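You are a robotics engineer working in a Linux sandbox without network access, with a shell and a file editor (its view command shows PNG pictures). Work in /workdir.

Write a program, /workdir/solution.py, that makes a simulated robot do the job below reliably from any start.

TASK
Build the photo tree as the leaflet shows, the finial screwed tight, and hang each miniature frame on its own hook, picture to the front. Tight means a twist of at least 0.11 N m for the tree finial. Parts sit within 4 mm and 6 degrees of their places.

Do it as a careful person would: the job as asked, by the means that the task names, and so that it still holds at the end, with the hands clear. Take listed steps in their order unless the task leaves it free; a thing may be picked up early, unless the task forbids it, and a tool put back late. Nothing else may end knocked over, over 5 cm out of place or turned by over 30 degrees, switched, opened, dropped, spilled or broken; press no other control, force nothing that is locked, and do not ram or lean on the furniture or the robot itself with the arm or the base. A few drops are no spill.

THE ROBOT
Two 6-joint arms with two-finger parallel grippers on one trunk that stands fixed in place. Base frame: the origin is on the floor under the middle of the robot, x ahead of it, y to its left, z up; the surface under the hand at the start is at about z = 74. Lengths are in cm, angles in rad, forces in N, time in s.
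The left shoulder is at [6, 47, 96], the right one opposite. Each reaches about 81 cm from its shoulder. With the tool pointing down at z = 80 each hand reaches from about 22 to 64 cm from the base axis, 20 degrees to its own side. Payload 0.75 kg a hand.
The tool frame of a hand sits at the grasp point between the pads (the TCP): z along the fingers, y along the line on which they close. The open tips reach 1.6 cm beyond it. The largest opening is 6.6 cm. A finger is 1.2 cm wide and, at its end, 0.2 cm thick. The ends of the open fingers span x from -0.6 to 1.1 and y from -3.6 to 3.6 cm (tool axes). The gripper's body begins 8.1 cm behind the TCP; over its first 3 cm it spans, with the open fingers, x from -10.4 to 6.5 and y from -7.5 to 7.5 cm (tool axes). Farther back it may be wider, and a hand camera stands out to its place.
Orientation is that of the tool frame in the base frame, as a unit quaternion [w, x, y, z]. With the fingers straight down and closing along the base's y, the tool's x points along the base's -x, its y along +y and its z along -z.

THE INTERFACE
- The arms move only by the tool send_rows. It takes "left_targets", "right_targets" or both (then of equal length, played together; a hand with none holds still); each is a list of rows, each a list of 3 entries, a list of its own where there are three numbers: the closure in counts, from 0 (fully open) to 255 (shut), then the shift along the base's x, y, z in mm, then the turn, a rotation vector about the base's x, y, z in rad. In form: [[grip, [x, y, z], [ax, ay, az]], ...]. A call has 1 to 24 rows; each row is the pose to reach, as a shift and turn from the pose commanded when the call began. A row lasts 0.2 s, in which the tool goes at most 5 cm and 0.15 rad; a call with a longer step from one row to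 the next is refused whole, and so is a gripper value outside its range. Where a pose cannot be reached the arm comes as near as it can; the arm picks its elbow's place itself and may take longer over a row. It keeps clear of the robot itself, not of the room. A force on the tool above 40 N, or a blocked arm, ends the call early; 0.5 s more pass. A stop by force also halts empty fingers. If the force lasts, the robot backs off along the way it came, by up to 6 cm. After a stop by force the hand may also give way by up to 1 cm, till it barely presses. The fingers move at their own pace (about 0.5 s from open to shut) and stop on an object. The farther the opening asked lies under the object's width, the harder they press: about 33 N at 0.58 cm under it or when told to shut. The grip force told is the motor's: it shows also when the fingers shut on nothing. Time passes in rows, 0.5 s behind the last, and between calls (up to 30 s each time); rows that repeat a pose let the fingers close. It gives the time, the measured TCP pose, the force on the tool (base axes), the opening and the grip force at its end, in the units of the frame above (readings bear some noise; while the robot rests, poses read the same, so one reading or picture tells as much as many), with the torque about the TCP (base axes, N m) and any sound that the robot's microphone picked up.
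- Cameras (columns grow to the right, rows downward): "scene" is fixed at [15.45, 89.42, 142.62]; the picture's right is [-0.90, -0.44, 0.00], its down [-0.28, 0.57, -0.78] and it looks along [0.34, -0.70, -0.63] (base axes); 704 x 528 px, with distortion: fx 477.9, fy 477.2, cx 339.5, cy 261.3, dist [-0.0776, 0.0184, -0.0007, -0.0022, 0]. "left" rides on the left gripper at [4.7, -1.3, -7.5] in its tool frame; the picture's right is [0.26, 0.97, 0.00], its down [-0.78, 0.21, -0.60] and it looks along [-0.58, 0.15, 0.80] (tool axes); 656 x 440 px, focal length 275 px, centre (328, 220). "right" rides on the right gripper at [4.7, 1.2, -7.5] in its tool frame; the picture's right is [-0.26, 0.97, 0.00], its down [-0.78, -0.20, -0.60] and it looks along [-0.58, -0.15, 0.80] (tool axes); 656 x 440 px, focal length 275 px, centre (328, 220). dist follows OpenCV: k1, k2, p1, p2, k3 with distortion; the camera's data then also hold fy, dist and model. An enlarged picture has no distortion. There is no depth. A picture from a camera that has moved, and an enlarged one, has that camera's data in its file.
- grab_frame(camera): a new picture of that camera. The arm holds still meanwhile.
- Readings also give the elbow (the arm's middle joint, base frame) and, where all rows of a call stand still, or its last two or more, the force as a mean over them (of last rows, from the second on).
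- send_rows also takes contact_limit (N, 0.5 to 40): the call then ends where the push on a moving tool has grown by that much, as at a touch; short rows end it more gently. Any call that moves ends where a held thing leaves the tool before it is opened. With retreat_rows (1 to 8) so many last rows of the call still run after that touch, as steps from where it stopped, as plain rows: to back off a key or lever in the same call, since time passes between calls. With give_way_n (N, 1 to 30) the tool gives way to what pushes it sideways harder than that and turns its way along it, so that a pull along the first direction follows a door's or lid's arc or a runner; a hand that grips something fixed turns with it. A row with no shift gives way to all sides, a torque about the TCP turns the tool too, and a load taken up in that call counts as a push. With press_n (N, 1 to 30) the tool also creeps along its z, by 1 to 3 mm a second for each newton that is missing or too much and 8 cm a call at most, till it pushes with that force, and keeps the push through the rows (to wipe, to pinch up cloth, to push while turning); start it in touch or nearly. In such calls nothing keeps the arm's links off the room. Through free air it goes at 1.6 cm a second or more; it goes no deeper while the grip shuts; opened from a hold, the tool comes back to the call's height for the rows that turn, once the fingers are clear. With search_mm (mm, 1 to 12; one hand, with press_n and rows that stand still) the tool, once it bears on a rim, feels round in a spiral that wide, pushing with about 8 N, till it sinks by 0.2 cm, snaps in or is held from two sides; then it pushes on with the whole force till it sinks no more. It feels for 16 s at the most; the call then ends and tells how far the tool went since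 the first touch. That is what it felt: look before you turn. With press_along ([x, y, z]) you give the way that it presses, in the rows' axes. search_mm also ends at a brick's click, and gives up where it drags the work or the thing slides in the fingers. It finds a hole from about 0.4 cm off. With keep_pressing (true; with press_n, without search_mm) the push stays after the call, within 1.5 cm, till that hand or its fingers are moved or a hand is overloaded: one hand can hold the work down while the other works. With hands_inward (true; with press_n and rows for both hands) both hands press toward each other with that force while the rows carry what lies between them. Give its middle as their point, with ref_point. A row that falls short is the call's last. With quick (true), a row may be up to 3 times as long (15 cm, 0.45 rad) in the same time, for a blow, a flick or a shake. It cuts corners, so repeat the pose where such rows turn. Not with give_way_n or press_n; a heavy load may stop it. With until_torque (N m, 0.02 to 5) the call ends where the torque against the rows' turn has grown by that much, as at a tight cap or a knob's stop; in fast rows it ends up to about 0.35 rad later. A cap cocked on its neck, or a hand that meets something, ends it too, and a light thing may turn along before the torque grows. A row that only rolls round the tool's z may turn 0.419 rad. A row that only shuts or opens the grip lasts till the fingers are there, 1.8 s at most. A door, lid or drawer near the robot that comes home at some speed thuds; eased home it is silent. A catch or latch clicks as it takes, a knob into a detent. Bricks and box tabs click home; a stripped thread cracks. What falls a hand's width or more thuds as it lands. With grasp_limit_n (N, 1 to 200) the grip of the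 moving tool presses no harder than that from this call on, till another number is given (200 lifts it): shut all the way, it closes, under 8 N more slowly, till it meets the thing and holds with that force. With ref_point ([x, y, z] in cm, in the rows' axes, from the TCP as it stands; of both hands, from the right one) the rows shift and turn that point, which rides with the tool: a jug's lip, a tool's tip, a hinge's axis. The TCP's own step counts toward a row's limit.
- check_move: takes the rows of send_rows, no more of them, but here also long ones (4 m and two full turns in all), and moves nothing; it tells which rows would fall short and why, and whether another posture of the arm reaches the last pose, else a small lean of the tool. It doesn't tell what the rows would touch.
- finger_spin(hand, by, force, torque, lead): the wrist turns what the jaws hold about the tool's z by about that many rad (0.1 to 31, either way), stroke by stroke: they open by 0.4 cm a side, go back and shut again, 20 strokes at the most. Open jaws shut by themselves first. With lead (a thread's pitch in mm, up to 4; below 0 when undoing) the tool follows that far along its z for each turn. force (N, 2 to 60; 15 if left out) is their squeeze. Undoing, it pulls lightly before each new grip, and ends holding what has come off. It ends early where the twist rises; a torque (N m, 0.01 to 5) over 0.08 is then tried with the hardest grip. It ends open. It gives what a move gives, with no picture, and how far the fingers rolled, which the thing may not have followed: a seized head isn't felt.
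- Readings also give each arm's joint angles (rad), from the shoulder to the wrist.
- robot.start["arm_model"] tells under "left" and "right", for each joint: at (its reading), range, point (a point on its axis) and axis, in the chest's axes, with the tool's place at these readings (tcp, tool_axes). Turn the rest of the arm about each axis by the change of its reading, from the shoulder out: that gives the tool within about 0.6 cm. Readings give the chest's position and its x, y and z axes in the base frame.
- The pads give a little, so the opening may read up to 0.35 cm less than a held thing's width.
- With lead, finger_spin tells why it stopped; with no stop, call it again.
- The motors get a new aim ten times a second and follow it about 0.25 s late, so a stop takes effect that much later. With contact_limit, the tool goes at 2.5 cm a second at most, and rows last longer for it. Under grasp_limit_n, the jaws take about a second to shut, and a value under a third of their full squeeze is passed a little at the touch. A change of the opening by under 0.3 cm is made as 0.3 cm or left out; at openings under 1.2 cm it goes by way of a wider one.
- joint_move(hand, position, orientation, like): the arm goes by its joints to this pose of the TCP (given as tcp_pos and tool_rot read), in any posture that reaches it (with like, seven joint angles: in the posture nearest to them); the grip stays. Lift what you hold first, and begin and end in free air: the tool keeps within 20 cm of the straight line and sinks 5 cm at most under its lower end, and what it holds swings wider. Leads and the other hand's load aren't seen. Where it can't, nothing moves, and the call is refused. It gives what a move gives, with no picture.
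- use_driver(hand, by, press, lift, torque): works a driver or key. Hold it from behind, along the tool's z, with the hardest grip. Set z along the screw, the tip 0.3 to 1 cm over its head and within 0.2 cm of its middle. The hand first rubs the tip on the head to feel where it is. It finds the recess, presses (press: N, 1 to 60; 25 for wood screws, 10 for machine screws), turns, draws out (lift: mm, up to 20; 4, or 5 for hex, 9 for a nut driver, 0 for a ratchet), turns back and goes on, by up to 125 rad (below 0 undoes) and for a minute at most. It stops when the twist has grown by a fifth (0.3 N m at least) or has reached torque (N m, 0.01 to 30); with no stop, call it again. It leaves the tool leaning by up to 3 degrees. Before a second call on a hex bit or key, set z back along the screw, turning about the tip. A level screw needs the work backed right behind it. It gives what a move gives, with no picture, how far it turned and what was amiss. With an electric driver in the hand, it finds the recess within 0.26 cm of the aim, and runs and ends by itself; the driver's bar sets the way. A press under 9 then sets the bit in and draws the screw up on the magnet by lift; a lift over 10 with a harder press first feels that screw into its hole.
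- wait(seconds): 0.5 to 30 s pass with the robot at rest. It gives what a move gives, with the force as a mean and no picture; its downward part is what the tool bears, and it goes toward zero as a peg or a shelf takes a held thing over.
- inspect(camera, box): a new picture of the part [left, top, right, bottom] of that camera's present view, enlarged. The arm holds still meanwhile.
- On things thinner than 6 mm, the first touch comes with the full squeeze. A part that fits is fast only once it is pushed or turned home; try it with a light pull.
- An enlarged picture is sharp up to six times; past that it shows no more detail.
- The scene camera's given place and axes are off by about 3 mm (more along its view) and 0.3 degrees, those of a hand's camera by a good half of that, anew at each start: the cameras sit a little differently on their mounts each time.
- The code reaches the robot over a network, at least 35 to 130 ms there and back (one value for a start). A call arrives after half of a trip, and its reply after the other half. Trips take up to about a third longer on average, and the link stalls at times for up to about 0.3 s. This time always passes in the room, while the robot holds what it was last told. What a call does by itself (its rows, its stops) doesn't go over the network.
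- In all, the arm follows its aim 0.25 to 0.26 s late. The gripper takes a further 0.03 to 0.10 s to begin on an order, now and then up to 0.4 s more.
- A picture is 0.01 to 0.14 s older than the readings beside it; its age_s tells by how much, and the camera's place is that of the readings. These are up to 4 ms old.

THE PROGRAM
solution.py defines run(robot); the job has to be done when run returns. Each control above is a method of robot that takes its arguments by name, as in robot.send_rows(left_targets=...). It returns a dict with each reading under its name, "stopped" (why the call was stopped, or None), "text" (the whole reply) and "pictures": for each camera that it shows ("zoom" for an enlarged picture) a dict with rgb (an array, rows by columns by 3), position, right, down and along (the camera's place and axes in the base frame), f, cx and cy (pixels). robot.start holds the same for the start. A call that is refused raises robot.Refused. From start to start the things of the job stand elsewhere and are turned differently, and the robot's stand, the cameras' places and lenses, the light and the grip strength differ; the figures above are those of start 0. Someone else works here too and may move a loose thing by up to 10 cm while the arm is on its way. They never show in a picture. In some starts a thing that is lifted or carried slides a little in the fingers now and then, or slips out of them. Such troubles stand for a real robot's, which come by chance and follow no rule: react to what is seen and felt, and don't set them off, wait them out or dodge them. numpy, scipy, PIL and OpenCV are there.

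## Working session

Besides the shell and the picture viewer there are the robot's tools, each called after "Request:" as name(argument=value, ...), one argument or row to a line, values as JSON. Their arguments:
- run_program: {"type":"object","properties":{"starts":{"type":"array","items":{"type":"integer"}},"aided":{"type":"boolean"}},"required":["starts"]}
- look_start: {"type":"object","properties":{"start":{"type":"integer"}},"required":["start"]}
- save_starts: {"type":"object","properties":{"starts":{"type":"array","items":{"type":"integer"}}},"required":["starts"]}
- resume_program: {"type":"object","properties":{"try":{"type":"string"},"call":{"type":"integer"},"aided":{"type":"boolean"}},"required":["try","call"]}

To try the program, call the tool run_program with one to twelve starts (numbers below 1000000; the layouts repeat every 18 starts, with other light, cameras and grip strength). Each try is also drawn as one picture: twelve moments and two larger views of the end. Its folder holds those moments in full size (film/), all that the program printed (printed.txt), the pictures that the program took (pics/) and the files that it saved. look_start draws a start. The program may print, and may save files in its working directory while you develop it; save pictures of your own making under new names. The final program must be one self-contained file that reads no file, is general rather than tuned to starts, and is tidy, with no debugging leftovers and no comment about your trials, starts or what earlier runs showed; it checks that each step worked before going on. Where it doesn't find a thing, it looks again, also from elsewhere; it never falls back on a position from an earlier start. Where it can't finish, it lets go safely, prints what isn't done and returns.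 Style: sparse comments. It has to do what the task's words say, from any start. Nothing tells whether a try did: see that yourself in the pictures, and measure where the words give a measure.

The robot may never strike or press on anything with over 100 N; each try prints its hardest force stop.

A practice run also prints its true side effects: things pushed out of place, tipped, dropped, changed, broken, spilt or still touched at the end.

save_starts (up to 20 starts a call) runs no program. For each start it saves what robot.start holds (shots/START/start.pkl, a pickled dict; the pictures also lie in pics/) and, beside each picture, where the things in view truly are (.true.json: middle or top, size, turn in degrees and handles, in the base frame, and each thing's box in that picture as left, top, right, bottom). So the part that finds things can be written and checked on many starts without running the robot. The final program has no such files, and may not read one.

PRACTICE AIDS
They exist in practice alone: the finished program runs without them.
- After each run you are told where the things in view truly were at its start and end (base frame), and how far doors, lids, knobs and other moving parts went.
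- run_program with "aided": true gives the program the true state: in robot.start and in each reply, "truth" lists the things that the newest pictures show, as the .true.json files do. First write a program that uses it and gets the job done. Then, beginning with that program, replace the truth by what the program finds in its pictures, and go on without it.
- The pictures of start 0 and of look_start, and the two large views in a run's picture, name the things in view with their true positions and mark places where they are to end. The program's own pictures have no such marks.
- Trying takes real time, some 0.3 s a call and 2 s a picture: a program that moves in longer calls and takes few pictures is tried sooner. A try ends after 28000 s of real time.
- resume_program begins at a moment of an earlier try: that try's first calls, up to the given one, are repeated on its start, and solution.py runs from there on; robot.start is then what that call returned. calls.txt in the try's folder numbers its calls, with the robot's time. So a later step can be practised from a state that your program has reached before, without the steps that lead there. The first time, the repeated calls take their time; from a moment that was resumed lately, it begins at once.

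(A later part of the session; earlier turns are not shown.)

Request:
run_program(
  starts=[36,37,38,39,40,41,42,44,45,47,48,50],
)

```text
start 36: the program ran to its end; ended at 1456 s after 1021 calls; force stops 0; side effects: none; picture: runs/042_start36/film.png
truly, at the start (base frame, cm): plain trunk piece middle [61.2, 31.0, 79.1], turned -88.0 degrees; long branch middle [37.6, 46.3, 76.3], turned 91.0 degrees; plain trunk piece middle [54.2, 30.8, 79.1], turned -88.0 degrees; middle branch middle [54.4, 43.5, 77.5], turned 2.0 degrees; threaded trunk piece middle [47.2, 30.6, 78.8], turned -88.0 degrees; short branch middle [71.1, 34.3, 75.7], turned 53.0 degrees; title plate middle [44.1, -26.5, 76.0], turned -95.0 degrees; red miniature frame middle [52.6, -27.2, 78.6], turned -95.0 degrees; blue miniature frame middle [61.8, -19.7, 78.6], turned -95.0 degrees; green miniature frame middle [51.9, -35.5, 78.6], turned -95.0 degrees; yellow miniature frame middle [61.1, -28.0, 78.6], turned -95.0 degrees; white miniature frame middle [60.4, -36.2, 78.6], turned -95.0 degrees; purple miniature frame middle [53.3, -19.0, 78.6], turned -95.0 degrees; tree finial middle [41.6, 21.9, 75.6], turned 24.0 degrees; tree foot middle [55.0, 7.0, 75.8], turned -90.0 degrees; miniature board middle [51.6, -27.2, 74.8], turned -95.0 degrees
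truly, at the end (base frame, cm): plain trunk piece middle [36.9, 5.8, 80.5], turned -76.0 degrees; long branch middle [36.1, 5.6, 84.0], turned -77.0 degrees; plain trunk piece middle [36.9, 5.8, 88.0], turned -76.0 degrees; middle branch middle [36.1, 5.6, 91.5], turned -77.0 degrees; threaded trunk piece middle [37.0, 5.8, 95.2], turned -76.0 degrees; short branch middle [36.1, 5.6, 99.0], turned -78.0 degrees; title plate middle [32.8, 5.0, 76.6], turned -78.0 degrees; red miniature frame middle [32.7, 19.2, 81.5], turned -78.0 degrees; blue miniature frame middle [39.0, -8.1, 81.5], turned -77.0 degrees; green miniature frame middle [33.7, 14.8, 89.0], turned -78.0 degrees; yellow miniature frame middle [37.9, -3.7, 89.0], turned -77.0 degrees; white miniature frame middle [34.6, 10.4, 96.5], turned -79.0 degrees; purple miniature frame middle [36.9, 0.7, 96.5], turned -78.0 degrees; tree finial middle [37.0, 5.8, 100.0], turned 48.0 degrees; branch board middle [50.4, 40.3, 75.4], turned -89.0 degrees; tree foot middle [36.9, 5.8, 75.8], turned -78.0 degrees
TROUBLE 311 ['threaded trunk'] Stopped('the left arm fell short') 
TROUBLE 939 ['white'] Stopped('the right arm fell short') 
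calls 1021 wall 2045 cpu 205

start 37: the program ran to its end; ended at 1258 s after 861 calls; force stops 0; side effects: none; picture: runs/042_start37/film.png
truly, at the start (base frame, cm): plain trunk piece middle [51.2, 30.7, 79.1], turned -95.0 degrees; long branch middle [44.5, 53.9, 76.3], turned 160.0 degrees; plain trunk piece middle [44.2, 31.3, 79.1], turned -95.0 degrees; middle branch middle [45.8, 43.8, 77.5], turned -5.0 degrees; threaded trunk piece middle [37.3, 31.9, 78.8], turned -95.0 degrees; short branch middle [49.5, 19.1, 75.7], turned -167.0 degrees; title plate middle [33.6, -25.5, 76.0], turned -95.0 degrees; red miniature frame middle [42.1, -26.2, 78.6], turned -95.0 degrees; blue miniature frame middle [51.3, -18.7, 78.6], turned -95.0 degrees; green miniature frame middle [41.4, -34.5, 78.6], turned -95.0 degrees; yellow miniature frame middle [50.6, -27.0, 78.6], turned -95.0 degrees; white miniature frame middle [49.8, -35.3, 78.6], turned -95.0 degrees; purple miniature frame middle [42.8, -18.0, 78.6], turned -95.0 degrees; tree finial middle [33.2, 39.6, 76.1], turned -61.0 degrees; tree foot middle [45.0, 7.0, 75.8], turned -90.0 degrees; miniature board middle [41.1, -26.1, 74.8], turned -95.0 degrees
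truly, at the end (base frame, cm): plain trunk piece middle [36.1, 6.3, 80.5], turned -78.0 degrees; long branch middle [35.3, 6.1, 84.0], turned -78.0 degrees; plain trunk piece middle [36.1, 6.3, 88.0], turned -75.0 degrees; middle branch middle [35.2, 6.1, 91.5], turned -75.0 degrees; threaded trunk piece middle [36.1, 6.3, 95.2], turned -71.0 degrees; short branch middle [35.2, 6.1, 99.0], turned -75.0 degrees; title plate middle [32.0, 5.5, 76.6], turned -78.0 degrees; red miniature frame middle [32.0, 19.7, 81.5], turned -78.0 degrees; blue miniature frame middle [37.9, -7.6, 81.5], turned -78.0 degrees; green miniature frame middle [32.5, 15.2, 89.0], turned -76.0 degrees; yellow miniature frame middle [37.3, -3.2, 89.0], turned -77.0 degrees; white miniature frame middle [33.6, 10.8, 96.5], turned -75.0 degrees; purple miniature frame middle [36.1, 1.1, 96.5], turned -76.0 degrees; tree finial middle [36.1, 6.3, 100.0], turned -61.0 degrees; branch board middle [41.5, 41.0, 75.4], turned -95.0 degrees; miniature board middle [41.1, -26.1, 74.8], turned -95.0 degrees
calls 861 wall 1815 cpu 163

start 38: the program ran to its end; ended at 1677 s after 1218 calls; force stops 0; side effects: none; picture: runs/042_start38/film.png
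truly, at the start (base frame, cm): plain trunk piece middle [54.3, 17.1, 79.1], turned -95.0 degrees; long branch middle [48.8, 40.2, 76.2], turned -11.0 degrees; plain trunk piece middle [47.3, 17.7, 79.1], turned -95.0 degrees; middle branch middle [48.9, 30.2, 77.5], turned -5.0 degrees; threaded trunk piece middle [40.4, 18.3, 78.8], turned -95.0 degrees; short branch middle [55.1, 6.3, 75.7], turned -174.0 degrees; title plate middle [39.1, -37.4, 76.0], turned -101.0 degrees; red miniature frame middle [47.5, -39.0, 78.6], turned -101.0 degrees; blue miniature frame middle [57.4, -32.4, 78.6], turned -101.0 degrees; green miniature frame middle [45.9, -47.1, 78.6], turned -101.0 degrees; yellow miniature frame middle [55.8, -40.5, 78.6], turned -101.0 degrees; white miniature frame middle [54.3, -48.7, 78.6], turned -101.0 degrees; purple miniature frame middle [49.0, -30.8, 78.6], turned -101.0 degrees; tree finial middle [36.3, 22.9, 76.1], turned -116.0 degrees; miniature board middle [46.5, -38.8, 74.8], turned -101.0 degrees; tree foot middle [50.0, -8.0, 75.8], turned -90.0 degrees
truly, at the end (base frame, cm): plain trunk piece middle [37.1, 5.9, 88.0], turned -78.0 degrees; long branch middle [36.2, 5.7, 84.0], turned -78.0 degrees; plain trunk piece middle [37.1, 5.9, 80.5], turned -78.0 degrees; middle branch middle [36.2, 5.8, 91.5], turned -78.0 degrees; threaded trunk piece middle [37.1, 5.9, 95.2], turned -76.0 degrees; short branch middle [36.2, 5.8, 99.0], turned -79.0 degrees; title plate middle [33.0, 5.2, 76.6], turned -79.0 degrees; red miniature frame middle [32.9, 19.3, 81.5], turned -78.0 degrees; blue miniature frame middle [38.5, -8.1, 81.5], turned -79.0 degrees; green miniature frame middle [33.7, 14.9, 89.0], turned -75.0 degrees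; yellow miniature frame middle [37.5, -3.7, 89.0], turned -80.0 degrees; white miniature frame middle [34.7, 10.6, 96.5], turned -78.0 degrees; purple miniature frame middle [36.5, 0.7, 96.5], turned -79.0 degrees; tree finial middle [37.0, 5.9, 100.0], turned 164.0 degrees; miniature board middle [46.3, -39.2, 74.8], turned -100.0 degrees; branch board middle [44.6, 27.4, 75.4], turned -95.0 degrees
TROUBLE 62 [] Stopped('stopped in row 24 (right hand): the held thing left the tool; 
TROUBLE 917 ['yellow'] Stopped('the right arm fell short') 
calls 1218 wall 2277 cpu 231

start 39: the program ran to its end; ended at 244 s after 100 calls; force stops 0; side effects: none; picture: runs/042_start39/film.png
truly, at the start (base frame, cm): plain trunk piece middle [53.3, 36.0, 79.1], turned -104.0 degrees; long branch middle [47.6, 56.6, 77.5], turned -14.0 degrees; plain trunk piece middle [46.5, 37.7, 79.1], turned -104.0 degrees; middle branch middle [50.0, 49.9, 77.5], turned -14.0 degrees; threaded trunk piece middle [39.7, 39.4, 78.8], turned -104.0 degrees; short branch middle [62.0, 38.9, 75.7], turned -20.0 degrees; title plate middle [37.0, -16.7, 76.0], turned -96.0 degrees; red miniature frame middle [45.5, -17.5, 78.6], turned -96.0 degrees; blue miniature frame middle [54.8, -10.2, 78.6], turned -96.0 degrees; green miniature frame middle [44.6, -25.8, 78.6], turned -96.0 degrees; yellow miniature frame middle [54.0, -18.4, 78.6], turned -96.0 degrees; white miniature frame middle [53.1, -26.7, 78.6], turned -96.0 degrees; purple miniature frame middle [46.4, -9.3, 78.6], turned -96.0 degrees; tree finial middle [35.4, 45.0, 76.1], turned -119.0 degrees; branch board middle [45.4, 47.8, 75.4], turned -104.0 degrees; tree foot middle [50.0, 12.0, 75.8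], turned -90.0 degrees
truly, at the end (base frame, cm): plain trunk piece middle [53.3, 36.0, 79.1], turned -104.0 degrees; long branch middle [47.6, 56.6, 77.5], turned -14.0 degrees; plain trunk piece middle [46.5, 37.7, 79.1], turned -104.0 degrees; middle branch middle [50.0, 49.9, 77.5], turned -14.0 degrees; threaded trunk piece middle [39.7, 39.4, 78.8], turned -104.0 degrees; short branch middle [62.0, 38.9, 75.7], turned -20.0 degrees; title plate middle [37.0, -16.7, 76.0], turned -96.0 degrees; red miniature frame middle [45.5, -17.5, 78.6], turned -96.0 degrees; blue miniature frame middle [54.8, -10.2, 78.6], turned -96.0 degrees; green miniature frame middle [44.6, -25.8, 78.6], turned -96.0 degrees; yellow miniature frame middle [54.0, -18.4, 78.6], turned -96.0 degrees; white miniature frame middle [53.1, -26.7, 78.6], turned -96.0 degrees; purple miniature frame middle [46.4, -9.3, 78.6], turned -96.0 degrees; tree finial middle [35.4, 45.0, 76.1], turned -119.0 degrees; branch board middle [45.4, 47.8, 75.4], turned -104.0 degrees; mitre jig middle [86.8, 49.0, 75.3], turned -93.0 degrees
TROUBLE 100 [] Trouble('the frame board is nowhere to be seen') 
CRASH call:2446 < send:949 < drive:988 < go:1255 < park:1290 < views:1553 <run_path>._Enough: enough
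calls 100 wall 333 cpu 39

start 40: the program ran to its end; ended at 1600 s after 1173 calls; force stops 0; side effects: none; picture: runs/042_start40/film.png
truly, at the start (base frame, cm): plain trunk piece middle [49.8, 17.4, 79.1], turned -96.0 degrees; long branch middle [41.1, 36.9, 77.5], turned -6.0 degrees; plain trunk piece middle [42.8, 18.1, 79.1], turned -96.0 degrees; middle branch middle [44.5, 30.6, 77.5], turned -6.0 degrees; threaded trunk piece middle [35.8, 18.7, 78.8], turned -96.0 degrees; short branch middle [48.4, 24.1, 77.5], turned -6.0 degrees; title plate middle [33.6, -40.5, 76.0], turned -86.0 degrees; red miniature frame middle [42.1, -39.9, 78.6], turned -86.0 degrees; blue miniature frame middle [50.0, -31.0, 78.6], turned -86.0 degrees; green miniature frame middle [42.7, -48.2, 78.6], turned -86.0 degrees; yellow miniature frame middle [50.6, -39.3, 78.6], turned -86.0 degrees; white miniature frame middle [51.1, -47.6, 78.6], turned -86.0 degrees; purple miniature frame middle [41.5, -31.6, 78.6], turned -86.0 degrees; tree finial middle [27.7, 21.8, 76.1], turned 52.0 degrees; tree foot middle [45.0, -8.0, 75.8], turned -90.0 degrees; miniature board middle [41.1, -40.0, 74.8], turned -86.0 degrees
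truly, at the end (base frame, cm): plain trunk piece middle [36.0, 6.7, 88.0], turned -73.0 degrees; long branch middle [35.2, 6.5, 84.0], turned -76.0 degrees; plain trunk piece middle [36.0, 6.7, 80.5], turned -76.0 degrees; middle branch middle [35.1, 6.5, 91.5], turned -77.0 degrees; threaded trunk piece middle [36.0, 6.6, 95.2], turned -74.0 degrees; short branch middle [35.1, 6.4, 99.0], turned -76.0 degrees; title plate middle [31.9, 5.8, 76.6], turned -77.0 degrees; red miniature frame middle [31.3, 19.9, 81.5], turned -76.0 degrees; blue miniature frame middle [38.3, -7.2, 81.5], turned -77.0 degrees; green miniature frame middle [32.1, 15.5, 89.0], turned -74.0 degrees; yellow miniature frame middle [36.8, -2.9, 89.0], turned -77.0 degrees; white miniature frame middle [33.4, 11.2, 96.5], turned -76.0 degrees; purple miniature frame middle [35.6, 1.4, 96.5], turned -76.0 degrees; tree finial middle [36.0, 6.6, 100.0], turned 131.0 degrees; branch board middle [40.2, 27.9, 75.4], turned -96.0 degrees; miniature board middle [41.2, -40.0, 74.8], turned -86.0 degrees
TROUBLE 237 ['middle'] threaded trunk 
TROUBLE 238 ['middle'] Stopped('the left arm fell short') 
TROUBLE 261 ['middle'] threaded trunk 
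TROUBLE 284 ['middle'] threaded trunk 
TROUBLE 1061 ['yellow'] Stopped('the right arm fell short') 
calls 1173 wall 2289 cpu 247

start 41: the program ran to its end; ended at 1286 s after 848 calls; force stops 0; side effects: none; picture: runs/042_start41/film.png
truly, at the start (base frame, cm): plain trunk piece middle [56.4, 26.9, 79.1], turned -85.0 degrees; long branch middle [44.4, 44.6, 77.5], turned 5.0 degrees; plain trunk piece middle [49.4, 26.4, 79.1], turned -85.0 degrees; middle branch middle [48.9, 39.0, 77.5], turned 5.0 degrees; threaded trunk piece middle [42.4, 25.8, 78.8], turned -85.0 degrees; short branch middle [65.3, 15.6, 75.7], turned 45.0 degrees; title plate middle [39.2, -31.8, 76.0], turned -93.0 degrees; red miniature frame middle [47.7, -32.2, 78.6], turned -93.0 degrees; blue miniature frame middle [56.5, -24.3, 78.6], turned -93.0 degrees; green miniature frame middle [47.3, -40.5, 78.6], turned -93.0 degrees; yellow miniature frame middle [56.2, -32.6, 78.6], turned -93.0 degrees; white miniature frame middle [55.8, -40.9, 78.6], turned -93.0 degrees; purple miniature frame middle [48.0, -23.9, 78.6], turned -93.0 degrees; tree finial middle [43.1, 33.4, 76.1], turned 168.0 degrees; tree foot middle [50.0, 2.0, 75.8], turned -90.0 degrees; branch board middle [45.1, 35.6, 75.4], turned -85.0 degrees
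truly, at the end (base frame, cm): plain trunk piece middle [35.8, 5.8, 80.5], turned -79.0 degrees; long branch middle [35.0, 5.6, 84.0], turned -80.0 degrees; plain trunk piece middle [35.8, 5.8, 88.0], turned -77.0 degrees; middle branch middle [35.0, 5.6, 91.5], turned -79.0 degrees; threaded trunk piece middle [35.8, 5.8, 95.2], turned -76.0 degrees; short branch middle [34.9, 5.6, 99.0], turned -79.0 degrees; title plate middle [31.7, 5.0, 76.6], turned -79.0 degrees; red miniature frame middle [32.3, 19.4, 81.5], turned -80.0 degrees; blue miniature frame middle [37.1, -8.2, 81.5], turned -80.0 degrees; green miniature frame middle [32.8, 14.9, 89.0], turned -79.0 degrees; yellow miniature frame middle [36.5, -3.8, 89.0], turned -79.0 degrees; white miniature frame middle [33.6, 10.4, 96.5], turned -79.0 degrees; purple miniature frame middle [35.5, 0.6, 96.5], turned -80.0 degrees; tree finial middle [35.8, 5.8, 100.0], turned 47.0 degrees; miniature board middle [47.0, -32.0, 74.8], turned -93.0 degrees; branch board middle [45.1, 35.6, 75.4], turned -85.0 degrees
TROUBLE 334 ['short'] Stopped('the right arm fell short') 
TROUBLE 836 ['purple'] Stopped('the right arm fell short') 
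calls 848 wall 1811 cpu 167

start 42: the program ran to its end; ended at 1729 s after 1211 calls; force stops 0; side effects: none; picture: runs/042_start42/film.png
truly, at the start (base frame, cm): plain trunk piece middle [62.6, 17.3, 79.1], turned -94.0 degrees; long branch middle [53.5, 36.6, 77.5], turned -4.0 degrees; plain trunk piece middle [55.6, 17.8, 79.1], turned -94.0 degrees; middle branch middle [57.0, 30.3, 77.5], turned -4.0 degrees; threaded trunk piece middle [48.6, 18.3, 78.8], turned -94.0 degrees; short branch middle [68.7, 11.5, 75.7], turned 97.0 degrees; title plate middle [42.7, -35.6, 76.0], turned -87.0 degrees; red miniature frame middle [51.2, -35.2, 78.6], turned -87.0 degrees; blue miniature frame middle [59.3, -26.5, 78.6], turned -87.0 degrees; green miniature frame middle [51.6, -43.5, 78.6], turned -87.0 degrees; yellow miniature frame middle [59.7, -34.8, 78.6], turned -87.0 degrees; white miniature frame middle [60.0, -43.1, 78.6], turned -87.0 degrees; purple miniature frame middle [50.8, -26.9, 78.6], turned -87.0 degrees; tree finial middle [39.8, 19.7, 76.1], turned 14.0 degrees; miniature board middle [50.2, -35.3, 74.8], turned -87.0 degrees; tree foot middle [55.0, -3.0, 75.8], turned -90.0 degrees
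truly, at the end (base frame, cm): plain trunk piece middle [37.0, 5.6, 80.5], turned -81.0 degrees; long branch middle [36.1, 5.5, 84.0], turned -80.0 degrees; plain trunk piece middle [37.0, 5.6, 88.0], turned -81.0 degrees; middle branch middle [36.1, 5.5, 91.5], turned -83.0 degrees; threaded trunk piece middle [37.0, 5.6, 95.2], turned -79.0 degrees; short branch middle [36.1, 5.5, 99.0], turned -82.0 degrees; title plate middle [32.8, 5.1, 76.6], turned -82.0 degrees; red miniature frame middle [33.3, 19.2, 81.5], turned -80.0 degrees; blue miniature frame middle [38.0, -8.4, 81.5], turned -80.0 degrees; green miniature frame middle [33.9, 14.8, 89.0], turned -80.0 degrees; yellow miniature frame middle [36.7, -4.0, 89.0], turned -84.0 degrees; white miniature frame middle [34.9, 10.4, 96.5], turned -82.0 degrees; purple miniature frame middle [36.3, 0.5, 96.5], turned -84.0 degrees; tree finial middle [37.0, 5.6, 100.0], turned -132.0 degrees; miniature board middle [50.1, -35.3, 74.8], turned -87.0 degrees; branch board middle [52.8, 27.6, 75.4], turned -94.0 degrees
TROUBLE 465 ['plate'] Stopped('stopped in row 8 (left hand): the held thing left the tool; t 
TROUBLE 488 ['plate'] Stopped('stopped in row 7 (left hand): the held thing left the tool; t 
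TROUBLE 784 ['finial'] Stopped('the left arm fell short') 
TROUBLE 902 ['blue'] Stopped('the right arm fell short') 
TROUBLE 1077 ['purple'] Stopped('the right arm fell short') 
TROUBLE 1125 ['purple'] Stopped('the left arm fell short') 
calls 1211 wall 2303 cpu 241

start 44: the program ran to its end; ended at 1319 s after 965 calls; force stops 0; side effects: none; picture: runs/042_start44/film.png
truly, at the start (base frame, cm): plain trunk piece middle [53.7, 27.2, 79.1], turned -84.0 degrees; long branch middle [41.2, 44.6, 77.5], turned 6.0 degrees; plain trunk piece middle [46.7, 26.5, 79.1], turned -84.0 degrees; middle branch middle [45.9, 39.1, 77.5], turned 6.0 degrees; threaded trunk piece middle [39.8, 25.7, 78.8], turned -84.0 degrees; short branch middle [62.5, 24.2, 75.7], turned 39.0 degrees; title plate middle [33.9, -22.7, 76.0], turned -101.0 degrees; red miniature frame middle [42.3, -24.3, 78.6], turned -101.0 degrees; blue miniature frame middle [52.1, -17.6, 78.6], turned -101.0 degrees; green miniature frame middle [40.8, -32.4, 78.6], turned -101.0 degrees; yellow miniature frame middle [50.6, -25.8, 78.6], turned -101.0 degrees; white miniature frame middle [49.1, -34.0, 78.6], turned -101.0 degrees; purple miniature frame middle [43.8, -16.1, 78.6], turned -101.0 degrees; tree finial middle [33.7, 33.9, 76.1], turned -176.0 degrees; miniature board middle [41.3, -24.1, 74.8], turned -101.0 degrees; tree foot middle [45.0, 7.0, 75.8], turned -90.0 degrees
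truly, at the end (base frame, cm): plain trunk piece middle [37.9, 8.1, 80.5], turned -70.0 degrees; long branch middle [37.1, 7.8, 84.0], turned -71.0 degrees; plain trunk piece middle [37.9, 8.1, 88.0], turned -70.0 degrees; middle branch middle [37.1, 7.8, 91.5], turned -73.0 degrees; threaded trunk piece middle [37.9, 8.1, 95.2], turned -69.0 degrees; short branch middle [37.0, 7.8, 99.0], turned -73.0 degrees; title plate middle [33.9, 6.7, 76.6], turned -70.0 degrees; red miniature frame middle [32.1, 21.0, 81.5], turned -71.0 degrees; blue miniature frame middle [41.1, -5.6, 81.5], turned -71.0 degrees; green miniature frame middle [33.6, 16.7, 89.0], turned -68.0 degrees; yellow miniature frame middle [39.5, -1.3, 89.0], turned -74.0 degrees; white miniature frame middle [35.2, 12.5, 96.5], turned -73.0 degrees; purple miniature frame middle [38.1, 2.9, 96.5], turned -73.0 degrees; tree finial middle [37.9, 8.1, 100.0], turned -176.0 degrees; miniature board middle [40.6, -27.7, 74.8], turned -109.0 degrees; branch board middle [42.2, 35.6, 75.4], turned -84.0 degrees
calls 965 wall 1873 cpu 195

start 45: the program ran to its end; ended at 1254 s after 863 calls; force stops 0; side effects: none; picture: runs/042_start45/film.png
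truly, at the start (base frame, cm): plain trunk piece middle [54.8, 20.2, 79.1], turned -101.0 degrees; long branch middle [48.1, 40.5, 77.5], turned -11.0 degrees; plain trunk piece middle [47.9, 21.6, 79.1], turned -101.0 degrees; middle branch middle [50.9, 33.9, 77.5], turned -11.0 degrees; threaded trunk piece middle [41.1, 23.0, 78.8], turned -101.0 degrees; short branch middle [54.1, 27.1, 77.5], turned -11.0 degrees; title plate middle [36.7, -30.9, 76.0], turned -101.0 degrees; red miniature frame middle [45.0, -32.6, 78.6], turned -101.0 degrees; blue miniature frame middle [54.9, -26.1, 78.6], turned -101.0 degrees; green miniature frame middle [43.4, -40.7, 78.6], turned -101.0 degrees; yellow miniature frame middle [53.3, -34.2, 78.6], turned -101.0 degrees; white miniature frame middle [51.7, -42.4, 78.6], turned -101.0 degrees; purple miniature frame middle [46.6, -24.4, 78.6], turned -101.0 degrees; tree finial middle [34.5, 24.9, 76.1], turned 93.0 degrees; miniature board middle [44.0, -32.4, 74.8], turned -101.0 degrees; tree foot middle [50.0, -3.0, 75.8], turned -90.0 degrees
truly, at the end (base frame, cm): plain trunk piece middle [36.7, 6.0, 80.5], turned -78.0 degrees; long branch middle [35.8, 5.8, 84.0], turned -78.0 degrees; plain trunk piece middle [36.6, 6.0, 88.0], turned -75.0 degrees; middle branch middle [35.8, 5.9, 91.5], turned -78.0 degrees; threaded trunk piece middle [36.6, 6.1, 95.2], turned -75.0 degrees; short branch middle [35.8, 5.8, 99.0], turned -76.0 degrees; title plate middle [32.5, 5.2, 76.6], turned -77.0 degrees; red miniature frame middle [32.6, 19.5, 81.5], turned -79.0 degrees; blue miniature frame middle [38.5, -7.9, 81.5], turned -78.0 degrees; green miniature frame middle [33.4, 15.1, 89.0], turned -79.0 degrees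; yellow miniature frame middle [37.4, -3.5, 89.0], turned -77.0 degrees; white miniature frame middle [34.1, 10.6, 96.5], turned -76.0 degrees; purple miniature frame middle [36.4, 0.8, 96.5], turned -77.0 degrees; tree finial middle [36.6, 6.1, 100.0], turned 96.0 degrees; branch board middle [46.2, 31.5, 75.4], turned -101.0 degrees; miniature board middle [43.9, -32.3, 74.8], turned -102.0 degrees
TROUBLE 731 ['green'] Stopped('the right arm fell short') 
TROUBLE 850 ['purple'] Stopped('the right arm fell short') 
calls 863 wall 1797 cpu 169

start 47: the program ran to its end; ended at 1435 s after 1011 calls; force stops 0; side effects: none; picture: runs/042_start47/film.png
truly, at the start (base frame, cm): plain trunk piece middle [54.9, 20.9, 79.1], turned -93.0 degrees; long branch middle [45.3, 40.0, 77.5], turned -3.0 degrees; plain trunk piece middle [47.9, 21.2, 79.1], turned -93.0 degrees; middle branch middle [49.0, 33.8, 77.5], turned -3.0 degrees; threaded trunk piece middle [40.9, 21.6, 78.8], turned -93.0 degrees; short branch middle [61.4, 20.2, 75.7], turned -78.0 degrees; title plate middle [37.8, -32.5, 76.0], turned -96.0 degrees; red miniature frame middle [46.2, -33.4, 78.6], turned -96.0 degrees; blue miniature frame middle [55.5, -26.0, 78.6], turned -96.0 degrees; green miniature frame middle [45.4, -41.6, 78.6], turned -96.0 degrees; yellow miniature frame middle [54.7, -34.2, 78.6], turned -96.0 degrees; white miniature frame middle [53.8, -42.5, 78.6], turned -96.0 degrees; purple miniature frame middle [47.1, -25.1, 78.6], turned -96.0 degrees; tree finial middle [50.9, 15.3, 75.5], turned -173.0 degrees; miniature board middle [45.2, -33.3, 74.8], turned -96.0 degrees; tree foot middle [50.0, -3.0, 75.8], turned -90.0 degrees
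truly, at the end (base frame, cm): plain trunk piece middle [36.3, 5.5, 80.5], turned -78.0 degrees; long branch middle [35.4, 5.3, 84.0], turned -78.0 degrees; plain trunk piece middle [36.3, 5.5, 88.0], turned -76.0 degrees; middle branch middle [35.4, 5.3, 91.5], turned -79.0 degrees; threaded trunk piece middle [36.3, 5.5, 95.2], turned -74.0 degrees; short branch middle [35.4, 5.3, 99.0], turned -77.0 degrees; title plate middle [32.1, 4.7, 76.6], turned -79.0 degrees; red miniature frame middle [32.2, 18.9, 81.5], turned -78.0 degrees; blue miniature frame middle [37.9, -8.5, 81.5], turned -78.0 degrees; green miniature frame middle [33.3, 14.6, 89.0], turned -80.0 degrees; yellow miniature frame middle [36.9, -4.1, 89.0], turned -79.0 degrees; white miniature frame middle [34.2, 10.1, 96.5], turned -77.0 degrees; purple miniature frame middle [36.2, 0.3, 96.5], turned -77.0 degrees; tree finial middle [36.2, 5.4, 100.0], turned 77.0 degrees; branch board middle [44.8, 30.9, 75.4], turned -93.0 degrees; tree foot middle [36.2, 5.5, 75.8], turned -79.0 degrees
TROUBLE 389 ['plate'] Stopped('stopped in row 10 (left hand): the held thing left the tool;  
TROUBLE 411 ['plate'] finial 
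calls 1011 wall 2002 cpu 213

start 48: the program ran to its end; ended at 1602 s after 1088 calls; force stops 1, the hardest at 42 N; side effects: none; picture: runs/042_start48/film.png
truly, at the start (base frame, cm): plain trunk piece middle [64.5, 28.4, 79.1], turned -89.0 degrees; long branch middle [40.0, 25.9, 76.3], turned -83.0 degrees; plain trunk piece middle [57.5, 28.3, 79.1], turned -89.0 degrees; middle branch middle [57.7, 40.9, 77.5], turned 1.0 degrees; threaded trunk piece middle [50.5, 28.1, 78.8], turned -89.0 degrees; short branch middle [71.4, 28.5, 75.7], turned -64.0 degrees; title plate middle [48.9, -27.1, 76.0], turned -92.0 degrees; red miniature frame middle [57.4, -27.4, 78.6], turned -92.0 degrees; blue miniature frame middle [66.3, -19.5, 78.6], turned -92.0 degrees; green miniature frame middle [57.1, -35.7, 78.6], turned -92.0 degrees; yellow miniature frame middle [65.9, -27.8, 78.6], turned -92.0 degrees; white miniature frame middle [65.6, -36.1, 78.6], turned -92.0 degrees; purple miniature frame middle [57.8, -19.1, 78.6], turned -92.0 degrees; tree finial middle [46.5, 33.6, 76.1], turned -36.0 degrees; tree foot middle [60.0, 7.0, 75.8], turned -90.0 degrees; branch board middle [53.8, 37.7, 75.4], turned -89.0 degrees
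truly, at the end (base frame, cm): plain trunk piece middle [41.1, 8.2, 88.0], turned -66.0 degrees; long branch middle [40.3, 7.9, 84.0], turned -69.0 degrees; plain trunk piece middle [41.1, 8.2, 80.5], turned -69.0 degrees; middle branch middle [40.3, 7.9, 91.5], turned -68.0 degrees; threaded trunk piece middle [41.1, 8.2, 95.2], turned -66.0 degrees; short branch middle [40.3, 7.8, 99.0], turned -69.0 degrees; title plate middle [36.1, 6.3, 76.2], turned 111.0 degrees; red miniature frame middle [35.1, 20.9, 81.5], turned -70.0 degrees; blue miniature frame middle [45.1, -5.3, 81.5], turned -69.0 degrees; green miniature frame middle [36.4, 16.5, 89.0], turned -68.0 degrees; yellow miniature frame middle [43.5, -1.1, 89.0], turned -68.0 degrees; white miniature frame middle [38.1, 12.4, 96.5], turned -69.0 degrees; purple miniature frame middle [41.7, 3.0, 96.5], turned -69.0 degrees; tree finial middle [41.1, 8.2, 100.0], turned -33.0 degrees; branch board middle [53.8, 37.7, 75.4], turned -89.0 degrees
TROUBLE 54 [] Stopped('stopped in row 13 (left hand): the held thing left the tool;  
TROUBLE 361 ['short'] plate 
TROUBLE 387 ['short'] Stopped('stopped in row 4 (right hand): the force on the tool passed i 
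TROUBLE 410 ['short'] plate 
TROUBLE 419 ['short'] Trouble('no way to handle the plate') 
TROUBLE 439 ['short'] plate 
TROUBLE 1017 ['yellow'] white 
calls 1088 wall 2144 cpu 195

start 50: the program ran to its end; ended at 614 s after 413 calls; force stops 0; side effects: none; picture: runs/042_start50/film.png
truly, at the start (base frame, cm): plain trunk piece middle [65.2, 16.2, 79.1], turned -101.0 degrees; long branch middle [58.4, 36.4, 77.5], turned -11.0 degrees; plain trunk piece middle [58.3, 17.5, 79.1], turned -101.0 degrees; middle branch middle [61.2, 29.8, 77.5], turned -11.0 degrees; threaded trunk piece middle [51.4, 18.8, 78.8], turned -101.0 degrees; short branch middle [64.5, 23.0, 77.5], turned -11.0 degrees; title plate middle [47.9, -38.0, 76.0], turned -91.0 degrees; red miniature frame middle [56.4, -38.1, 78.6], turned -91.0 degrees; blue miniature frame middle [65.0, -29.9, 78.6], turned -91.0 degrees; green miniature frame middle [56.3, -46.4, 78.6], turned -91.0 degrees; yellow miniature frame middle [64.9, -38.2, 78.6], turned -91.0 degrees; white miniature frame middle [64.8, -46.5, 78.6], turned -91.0 degrees; purple miniature frame middle [56.5, -29.8, 78.6], turned -91.0 degrees; tree finial middle [48.6, 24.9, 76.1], turned -147.0 degrees; miniature board middle [55.4, -38.1, 74.8], turned -91.0 degrees; tree foot middle [60.0, -3.0, 75.8], turned -90.0 degrees
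truly, at the end (base frame, cm): plain trunk piece middle [41.2, 8.8, 80.5], turned -103.0 degrees; long branch middle [40.3, 8.9, 84.0], turned -102.0 degrees; plain trunk piece middle [41.2, 8.8, 88.0], turned -102.0 degrees; middle branch middle [40.3, 8.9, 91.5], turned -102.0 degrees; threaded trunk piece middle [41.2, 8.7, 95.2], turned -102.0 degrees; short branch middle [40.3, 8.9, 99.0], turned -102.0 degrees; title plate middle [47.9, -38.0, 76.0], turned -91.0 degrees; red miniature frame middle [56.4, -38.1, 78.6], turned -91.0 degrees; blue miniature frame middle [65.0, -29.9, 78.6], turned -91.0 degrees; green miniature frame middle [56.3, -46.4, 78.6], turned -91.0 degrees; yellow miniature frame middle [64.9, -38.2, 78.6], turned -91.0 degrees; white miniature frame middle [64.8, -46.5, 78.6], turned -91.0 degrees; purple miniature frame middle [56.5, -29.8, 78.6], turned -91.0 degrees; tree finial middle [48.7, 24.9, 76.1], turned -147.0 degrees; tree foot middle [41.2, 8.8, 75.8], turned -103.0 degrees
TROUBLE 388 ['short'] Trouble('no way to handle the plate') 
TROUBLE 392 ['short'] Trouble('no way to handle the plate') 
TROUBLE 395 ['short'] Trouble('no way to handle the plate') 
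TROUBLE 398 ['short'] Trouble('no way to handle the plate') 
TROUBLE 401 ['short'] Trouble('no way to handle the plate') 
TROUBLE 404 ['short'] Trouble('no way to handle the plate') 
TROUBLE 407 ['short'] Trouble('no way to handle the plate') 
TROUBLE 410 ['short'] Trouble('no way to handle the plate') 
TROUBLE 413 ['short'] Trouble('no way to handle the plate') 
Not done: plate, finial, red, blue, green, yellow, white, purple
calls 413 wall 889 cpu 96
```

```bash
cd /workdir; grep -h -B2 "ASTRAY" runs/042_start{36,38,40,41,42,45}/notes.txt | cut -c1-330 | grep ASTRAY; echo; head -40 runs/042_start39/notes.txt | cut -c1-200
```

```text
[311] ASTRAY [-0.02 -0.09  0.09 -0.59  0.5   0.22] [ 0.33  0.74  1.34  1.11 -0.02  1.28] dth: 6.6
[939] ASTRAY [ 0.01 -0.02 -0.06 -0.11  0.31  0.21] [ 1.21  0.62  1.01  0.5  -0.   -1.11] reach, approached as far as the arm can: row 21 (row 21: the arm can't take that pose from this posture; short by 2.0 cm and 0.105 rad)
[60] ASTRAY [-0.    0.02 -0.01  0.   -0.   -0.  ] [ 0.9   0.95  1.01  0.36  0.96 -1.05] stopped in row 24 (right hand): the held thing left the tool; the commanded pose is now the measured one
[917] ASTRAY [-0.24 -0.38 -0.3   0.23  1.27 -0.69] [-0.14  0.25  2.14  0.74 -0.02 -0.84]  reach, approached as far as the arm can: row 9 (row 9: the arm can't take that pose from this posture; short by 2.2 cm and 0.105 rad)
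[238] ASTRAY [ 0.21 -0.75  0.26  0.89  0.99 -0.4 ] [ 0.45 -0.43  2.46 -1.02 -0.01  0.45] idth: 2.49
[1061] ASTRAY [-0.03  0.64 -0.34  0.88 -0.89 -0.71] [ 1.5  -0.48  2.28  0.17  0.03  0.13] reach, approached as far as the arm can: row 15 (row 15: the arm can't take that pose from this posture; short by 2.0 cm and 0.105 rad)
[334] ASTRAY [ 0.01  0.49 -0.07  0.32 -0.55 -0.1 ] [ 0.73 -0.27  2.63  0.88  0.02 -0.42]  reach, approached as far as the arm can: row 13 (row 13: the arm can't take that pose from this posture; short by 2.0 cm and 0.105 rad)
[836] ASTRAY [-0.19 -0.45  0.3  -0.82  0.7   0.66] [ 1.05 -0.46  2.18  1.3  -0.02 -1.  ] f reach, approached as far as the arm can: row 15 (row 15: the arm can't take that pose from this posture; short by 2.2 cm and 0.105 rad)
[465] ASTRAY [-0.   -0.02  0.   -0.01  0.01  0.01] [ 0.38  0.48  2.33 -0.72 -0.71  0.24] stopped in row 8 (left hand): the held thing left the tool; the commanded pose is now the measured one
[488] ASTRAY [-0.   -0.02  0.01  0.    0.    0.  ] [ 0.56  0.86  1.37  0.5   1.68 -2.81] stopped in row 7 (left hand): the held thing left the tool; the commanded pose is now the measured one
[784] ASTRAY [ 0.33  1.12 -0.98 -0.33  0.15  0.86] [ 1.33 -1.32  2.69 -0.23  1.55  0.57] idth: 6.6
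[902] ASTRAY [ 0.13 -0.24  0.14 -0.22  0.67  0.28] [ 1.61 -0.09  2.08  0.77 -0.03  0.05] reach, approached as far as the arm can: row 16 (row 16: the arm can't take that pose from this posture; short by 0.4 cm and 0.017 rad)
[1077] ASTRAY [-0.16 -0.39  0.29 -0.31  0.63  0.16] [ 1.04 -0.46  2.14  0.83 -0.   -0.51]  reach, approached as far as the arm can: row 16 (row 16: the arm can't take that pose from this posture; short by 1.8 cm and 0.105 rad)
[1125] ASTRAY [ 0.2   0.4  -0.2   0.92 -0.78 -0.6 ] [ 1.05 -0.69  2.43  0.85  0.02 -0.34] h: 6.6
[731] ASTRAY [-0.01 -0.   -0.02 -0.17  0.26  0.17] [ 0.78  0.1   1.73  1.3  -0.03 -0.52] of reach, approached as far as the arm can: row 22 (row 22: the arm can't take that pose from this posture; short by 0.5 cm and 0.035 rad)
[850] ASTRAY [ 0.   -0.43  0.3  -0.67  0.67  0.53] [ 1.39 -0.42  2.15  1.2  -0.02 -0.91] of reach, approached as far as the arm can: row 15 (row 15: the arm can't take that pose from this posture; short by 0.5 cm and 0.035 rad)

[5] candidate branch board [45.4 47.7 74. ] 0.88 scene
[6] rests ['0:0.85', '0:0.85'] 1
[6] stock [0.86 0.86 0.89] [('low', 1), ('upp', 0), ('thr', 2)]
[6] pinned branch board [45.6 47.5 74.9] -104 0 [0.72]
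[7] candidate frame board [ 45.5 -17.8  74. ] 0.61 scene
[8] rests ['0:0.57', '0:0.57'] 1
[10] candidate frame board [ 25.4 -67.9  74. ] 0.39 right
[10] candidate frame board [ 21.3 -55.7  74. ] 0.37 right
[10] candidate frame board [ 23.9 -62.3  74. ] 0.37 right
[12] candidate frame board [ 43.6 -17.3  74. ] 0.83 right
[13] rests ['0:0.55', '0:0.55'] 1
[16] candidate frame board [ 45.2 -17.6  74. ] 0.74 left
[17] rests ['0:0.55', '0:0.55'] 1
[20] candidate frame board [ 48.5 -59.4  74. ] 0.43 right
[22] candidate frame board [ 43.9 -15.4  74. ] 0.55 right
[23] rests ['0:0.59', '0:0.59', '0:0.48'] 1
[27] candidate frame board [ 44.9 -17.   74. ] 0.45 left
[29] candidate frame board [43.9 48.  74. ] 0.47 left
[31] candidate frame board [47.3 39.5 74. ] 0.39 left
[31] candidate frame board [90.8 49.  74. ] 0.32 left
[31] candidate frame board [87.4 47.  74. ] 0.31 left
[35] candidate frame board [ 55.4 -63.   74. ] 0.41 right
[37] candidate frame board [86.2 34.6 74. ] 0.29 right
[37] candidate frame board [ 73.7 -19.1  74. ] 0.29 right
[39] candidate frame board [ 89.8 -22.9  74. ] 0.34 right
[39] candidate frame board [ 87.9 -18.   74. ] 0.34 right
[44] candidate frame board [49.5 47.7 74. ] 0.45 left
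[48] candidate frame board [ 46.8 -59.2  74. ] 0.44 right
[48] candidate frame board [ 42.  -72.1  74. ] 0.44 right
[48] candidate frame board [ 35.  -57.6  74. ] 0.42 right
[51] candidate frame board [49.3 46.6 74. ] 0.43 left
[54] candidate frame board [ 45.2 -16.2  74. ] 0.67 right
[55] rests ['0:0.60', '0:0.60'] 1
[57] candidate frame board [ 42.3 -16.9  74. ] 0.70 right
[58] rests ['0:0.52', '0:0.53', '0:0.40'] 1
[62] candidate frame board [ 68.  -13.4  74. ] 0.30 left
[62] candidate frame board [ 74.1 -17.3  74. ] 0.28 left
[64] candidate frame board [48.7 49.1 74. ] 0.38 left
[68] candidate frame board [ 37.8 -15.9  74. ] 0.56 right
[69] rests ['0:0.49', '0:0.40', '0:0.33'] 1
```

```bash
cd /workdir; grep -E "site|drag|foot|TROUBLE" runs/042_start50/notes.txt | head -60 | cut -c1-200
```

```text
[13] candidate foot [60.  -3.1 74. ] 0.71 scene
[19] candidate foot [60.6 -3.  74. ] 0.40 right
[24] candidate foot [60.  -3.1 74. ] 0.71 left
[30] pinned foot [60.  -3.  75.8] -90 0 [0.83, 0.74]
[54] SNAP foot
[54] site 41.45000000000148 10.335337175968803 20.0 16.5
[54] site 41.45000000000148 10.335337175968803 12.0 17.9
[54] site 41.45000000000148 8.95663658402566 20.0 15.9
[54] site 41.45000000000148 8.95663658402566 12.0 16.7
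[54] site 41.45000000000148 8.14054169188799 20.0 16.3
[54] site 41.45000000000148 8.14054169188799 12.0 16.6
[54] site 42.95000000000148 9.563954535770065 20.0 17.0
[54] site 42.95000000000148 9.563954535770065 12.0 17.8
[60] confirm foot 0.69 [-0.7 -0.1  0.1]
[63] confirm foot 0.83 [-0.1 -0.   0. ]
[66] gripped foot 1.25 1.2 [0.1 1.3 0.3 0.1 0.1 0.1]
[68] drag [ 8.7 -6.5 -2.3 -0.3 -0.2 -0.9] [12.7, 10.5, -2.9] 0.9
[69] drag [-1.8 -1.1 -2.3 -0.6  0.1 -0.1] [1.1, -4.5, -2.5] 0.9
[76] pinned foot [41.2  8.9 75.8] -115 0 [0.83]
[76] foot [ -2.5  -0.1  -0.   -0.   -0.  -44.7]
[80] confirm foot 0.82 [-0. -0.  0.]
[84] confirm foot 0.83 [-0.  -0.1  0. ]
[88] gripped foot 0.88 0.9 [-0.3 -0.3 -0.1 -0.1  0.1 -0.2]
[89] drag [-1.8 -0.5 -0.3  0.2  0.2 -1.1] [-12.1, 12.6, 2.2] 1.2
[95] pinned foot [41.2  8.8 75.8] -105 0 [0.82, 0.83]
[95] foot [ -2.2  -1.2   0.    0.   -0.  -34.9]
[99] confirm foot 0.81 [ 0. -0.  0.]
[103] confirm foot 0.81 [ 0.  -0.1  0. ]
[105] gripped foot 0.88 0.9 [-0.7  0.2  0.9  0.1  0.1 -0.2]
[106] drag [-1.6 -2.  -0.1  0.2  0.1 -1.1] [-14.5, 12.8, 3.1] 1.2
[112] pinned foot [41.2  8.8 75.8] -105 0 [0.82, 0.84]
[112] foot [ -2.6  -1.1   0.    0.   -0.  -34.9]
[116] confirm foot 0.81 [-0. -0.  0.]
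[120] confirm foot 0.81 [-0.  -0.1  0. ]
[122] gripped foot 0.88 0.9 [-0.9  0.4 -0.1  0.1  0.1 -0.2]
[123] drag [-1.8 -1.6 -0.1  0.   0.3 -0.9] [-8.6, 8.3, 5.2] 1.2
[129] pinned foot [41.2  8.8 75.8] -104 0 [0.83, 0.84]
[129] foot [ -2.8  -1.4   0.    0.   -0.  -33.5]
[388] TROUBLE Trouble('no way to handle the plate')  bring:2025 < mount:2308 < work:2366 < build:2391
[392] TROUBLE Trouble('no way to handle the plate')  bring:2025 < mount:2308 < work:2366 < build:2391
[395] TROUBLE Trouble('no way to handle the plate')  bring:2025 < mount:2308 < work:2366 < build:2391
[398] TROUBLE Trouble('no way to handle the plate')  bring:2025 < mount:2308 < work:2366 < build:2391
[401] TROUBLE Trouble('no way to handle the plate')  bring:2025 < mount:2308 < work:2366 < build:2391
[404] TROUBLE Trouble('no way to handle the plate')  bring:2025 < mount:2308 < work:2366 < build:2391
[407] TROUBLE Trouble('no way to handle the plate')  bring:2025 < mount:2308 < work:2366 < build:2391
[410] TROUBLE Trouble('no way to handle the plate')  bring:2025 < mount:2308 < work:2366 < build:2391
[413] TROUBLE Trouble('no way to handle the plate')  bring:2025 < mount:2308 < work:2366 < build:2391
```

```bash
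cd /workdir; awk -F'[][]' '$2>=325 && $2<=470' runs/042_start48/notes.txt | cut -c1-190; grep -c "ASTRAY" runs/035_start*/notes.txt runs/033*/notes.txt | tr '\n' ' '; cat dev/x_flip.py
```

```text
[327] measure 0.83 0.70 [-2.1 -2.3 43.1 -0.3 -0.4  0.6] slid [-0.3 -0.   0.5  0.2 -0.4  0.1] doubt 0.071
[331] measure 0.82 0.72 [ 0.2 -0.  23.2 -0.1  0.2  0. ] slid [-0.1 -0.   0.1  0.1 -0.1  0.1] doubt 0.079
[331] ready [ 0.2 -0.  23.2 -0.1  0.2  0. ]
[332]   down [-1.5  0.7 17.8 -0.1  0.3  0.2] [13.6, -16.3, 4.3]
[333]   down [-0.8 -0.3 14.5 -0.   0.1  0.1] [10.6, -11.0, 2.3]
[334]   down [ 0.  -0.1  8.3 -0.  -0.1 -0.2] [5.0, -5.4, 6.5]
[335]   down [-1.2  0.   3.6 -0.   0.3  0.2] [3.8, -4.7, 6.5]
[336]   down [ 1.3 -0.  -0.5 -0.  -0.4  0. ] [12.7, -13.4, 15.3]
[337]   down [ 1.8  0.1 -0.6  0.1 -0.7  0. ] [12.9, -13.0, 17.4]
[339] measure 0.82 0.81 [ 0.3  0.2  0.2 -0.1 -0.7  0.1] slid [ 0.2 -0.  -0.3  0.2  0.6 -0.1] doubt 0.064
[343] left short 0.55 [-0.3  0.3  0.   0.2  0.5  0.6]
[343] SNAP plate
[343] plan plate right goal [-1.    0.    0.    0.    0.74 -0.67] 1.5
[349] confirm plate 0.64 [0.8 0.1 0.1]
[354] confirm plate 0.52 [ 0.7 -0.3 -0.1]
[359] gripped plate 0.0 6.0 [-0.4 -1.   0.2 -0.1  0.1  0.1]
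[361] TROUBLE Missing(<<run_path>.Thing object at 0x7fb2c1fcf070>) plate grip:1842 < hold:1845 < take:1850 < bring:2029 < mount:2308
[361] SNAP trouble
[365] tree [-21.79  13.69] [2.11 3.39 3.72] [0.75 0.8  0.87]
[366] review {'frame': '0.02'}
[367] review {'red': '0.39', 'blue': '0.39', 'green': '0.35', 'yello': '0.43', 'white': '0.41', 'purpl': '0.32', 'frame': '0.20'}
[368] RELOCATE frame board
[369] candidate frame board [ 52.9 -26.   74. ] 0.60 scene
[370] rests ['0:0.71', '0:0.71', '0:0.53'] 1
[370] pinned frame board [ 56.7 -26.4  74.8] -97 0 [0.82]
[370] RELOCATE plate
[371] candidate plate [ 49.8 -25.8  74.2] 0.86 scene
[374] rests ['4:0.69', '135:0.42', '4:0.69', '0:0.69b', '0:0.69b', '0:0.70b'] 2
[374] pinned plate [ 49.4 -25.4  76.1] 83 0 [0.93, 0.64]
[374] SNAP plate
[374] plan plate right goal [ 1.    0.    0.    0.    0.41 -0.91] 5.9
[378] confirm plate 0.73 [ 0.4  1.7 -0.3]
[382] confirm plate 0.69 [-0.  0.  0.]
[387] ASTRAY [ 0.01  0.06  0.01 -0.01 -0.01  0.03] [0.32 0.98 0.95 0.28 1.57 0.45] stopped in row 4 (right hand): the force on the tool passed its limit at 42 N (the readings are from after 
[387] TROUBLE Stopped('stopped in row 4 (right hand): the force on the tool passed its limit at 42 N (the readings are from after the stop); the commanded pose is now the measured one')  mov
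[387] SNAP trouble
[393] tree [-21.79  13.68] [2.11 3.38 3.69] [0.78 0.81 0.87]
[394] review {}
[395] review {'plate': '0.40'}
[395] SNAP plate
[395] plan plate right goal [ 1.    0.    0.    0.    0.41 -0.91] 6.1
[400] confirm plate 0.42 [0.7 0.4 0.1]
[404] confirm plate 0.41 [-0.1  0.   0.2]
[408] gripped plate 0.0 6.0 [ 0.2 -0.8  0.2  0.   0.2 -0.1]
[410] TROUBLE Missing(<<run_path>.Thing object at 0x7fb2c1fcf070>) plate grip:1842 < hold:1845 < take:1850 < bring:2029 < mount:2308
[410] SNAP trouble
[413] tree [-21.78  13.68] [2.08 3.35 3.68] [0.76 0.81 0.87]
[414] review {}
[415] review {}
[415] RELOCATE plate
[416] candidate plate [ 49.4 -25.9  74. ] 0.87 scene
[419] rests ['8:0.69', '146:0.50', '3:0.74', '0:0.71b', '0:0.72b', '0:0.70b', '0:0.71b'] 2
[419] pinned plate [ 49.4 -25.9  75.1] 82 3 [0.93, 0.52]
[419] face plate [-0.05  0.22  0.97] [0.2 nan]
[419] SNAP plate
[419] TROUBLE Trouble('no way to handle the plate')  bring:2025 < mount:2308 < work:2366 < build:2391
[419] SNAP trouble
[421] tree [-21.78  13.69] [2.09 3.36 3.68] [0.76 0.8  0.87]
[422] review {}
[423] review {}
[423] SNAP plate
[423] plan plate right ('peg', array([ 48.9, -25.4,  74.6])) [ 0.  1.  0.  0.  0. -1.] 8.8
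[427] confirm plate 0.53 [-0.4  0.1 -0.4]
[431] WEAK [('plate', array([0.34, 0.46]))]
[434] confirm plate 0.37 [-2.7  5.3  0.3]
[437] gripped plate 1.57 0.36 [ 0.9  0.9 -0.1 -0.1 -0.1  0. ]
[439] TROUBLE Missing(<<run_path>.Thing object at 0x7fb2c1fcf070>) plate grip:1842 < hold:1845 < take:1850 < bring:2029 < mount:2308
[439] SNAP trouble
[441] tree [-21.78  13.69] [2.07 3.34 3.67] [0.75 0.8  0.87]
[442] review {}
[443] review {}
[443] RELOCATE plate
[444] candidate plate [ 49.4 -25.8  74. ] 0.87 scene
[447] rests ['4:0.78', '137:0.52', '5:0.78', '0:0.79b', '0:0.79b', '0:0.80b'] 2
[447] pinned plate [ 48.9 -25.3  76.1] 83 1 [0.94, 0.71]
[447] SNAP plate
[447] plan plate right goal [ 1.    0.    0.    0.    0.41 -0.91] 5.5
[451] confirm plate 0.71 [ 1.6  5.1 -1. ]
[455] confirm plate 0.73 [0.  0.1 0. ]
[459] gripped plate 5.9 6.0 [-0.6  0.5  0.3  0.2  0.2 -0. ]
[463] in hand plate 0.65 [0.6 1.6 1.4 0.7 1.6 0.1]
[464] face plate [0.11 0.1  0.99] [0.04 0.04]
[464] SNAP plate in hand
[464] plan plate right goal [ 1.   -0.    0.02  0.02  0.39 -0.92] 3.3
[469] measure 0.88 0.63 [ 4.5 -5.8 25.6 -0.1 -0.6 -0.8] slid [-1.3  1.4 -0.2 -0.3  0.3  0.2] doubt 0.078
runs/035_start1/notes.txt:0 runs/035_start10/notes.txt:0 runs/035_start13/notes.txt:0 runs/035_start17/notes.txt:0 runs/035_start2/notes.txt:1 runs/035_start3/notes.txt:0 runs/035_start6/notes.txt:2 runs/035_start7/notes.txt:1 runs/033_start1/notes.txt:0 runs/033_start12/notes.txt:1 runs/033_start13/notes.txt:1 runs/033_start14/notes.txt:0 runs/033_start16/notes.txt:1 runs/033_start2/notes.txt:0 runs/033_start7/notes.txt:0 runs/033_start8/notes.txt:0 runs/033_start9/notes.txt:0 
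def _run(robot):
    job = Job(robot); job.park(job.left); a = job.right; room = Room(job, a); rng = np.random.default_rng(int(robot.start["left_tcp_pos"][0] * 100))
    a.swing(a.q); bad = 0
    for k in range(24):
        while True:
            q = rng.uniform((0.2, -0.6, 1.0, -2.2, 0.3, -2), (1.3, 0.7, 2.8, 2.2, 0.3, 2)); q[4] *= np.sign(a.q[4]); f = q * (1, 1, 1, 1, -1, 1)
            if all(a.chain(v)[0][2, 3] > 97 and 25 < a.chain(v)[0][0, 3] < 58 and room.freedom(v, OPEN) > 1.9 for v in [f] + [a.q + (q - a.q) * t for t in np.linspace(0.1, 1, 10)]): break
        try:
            a.drive([q]); before = a.q.copy()
            if k % 2: a.drive([f])
            else:
                aim = a.aim(); a.send([aim + (f - q) * t for t in (0.2, 0.4, 0.6, 0.8, 1, 1)])
            note(k, np.round(q, 2), np.round(a.q - f, 2))
            if abs(a.q - f).max() > 0.08: print(k, np.round(q, 2), np.round(a.q - f, 2))
        except Stopped as e: print("STOP", k, q, a.q, e); a.swing(a.q)
```

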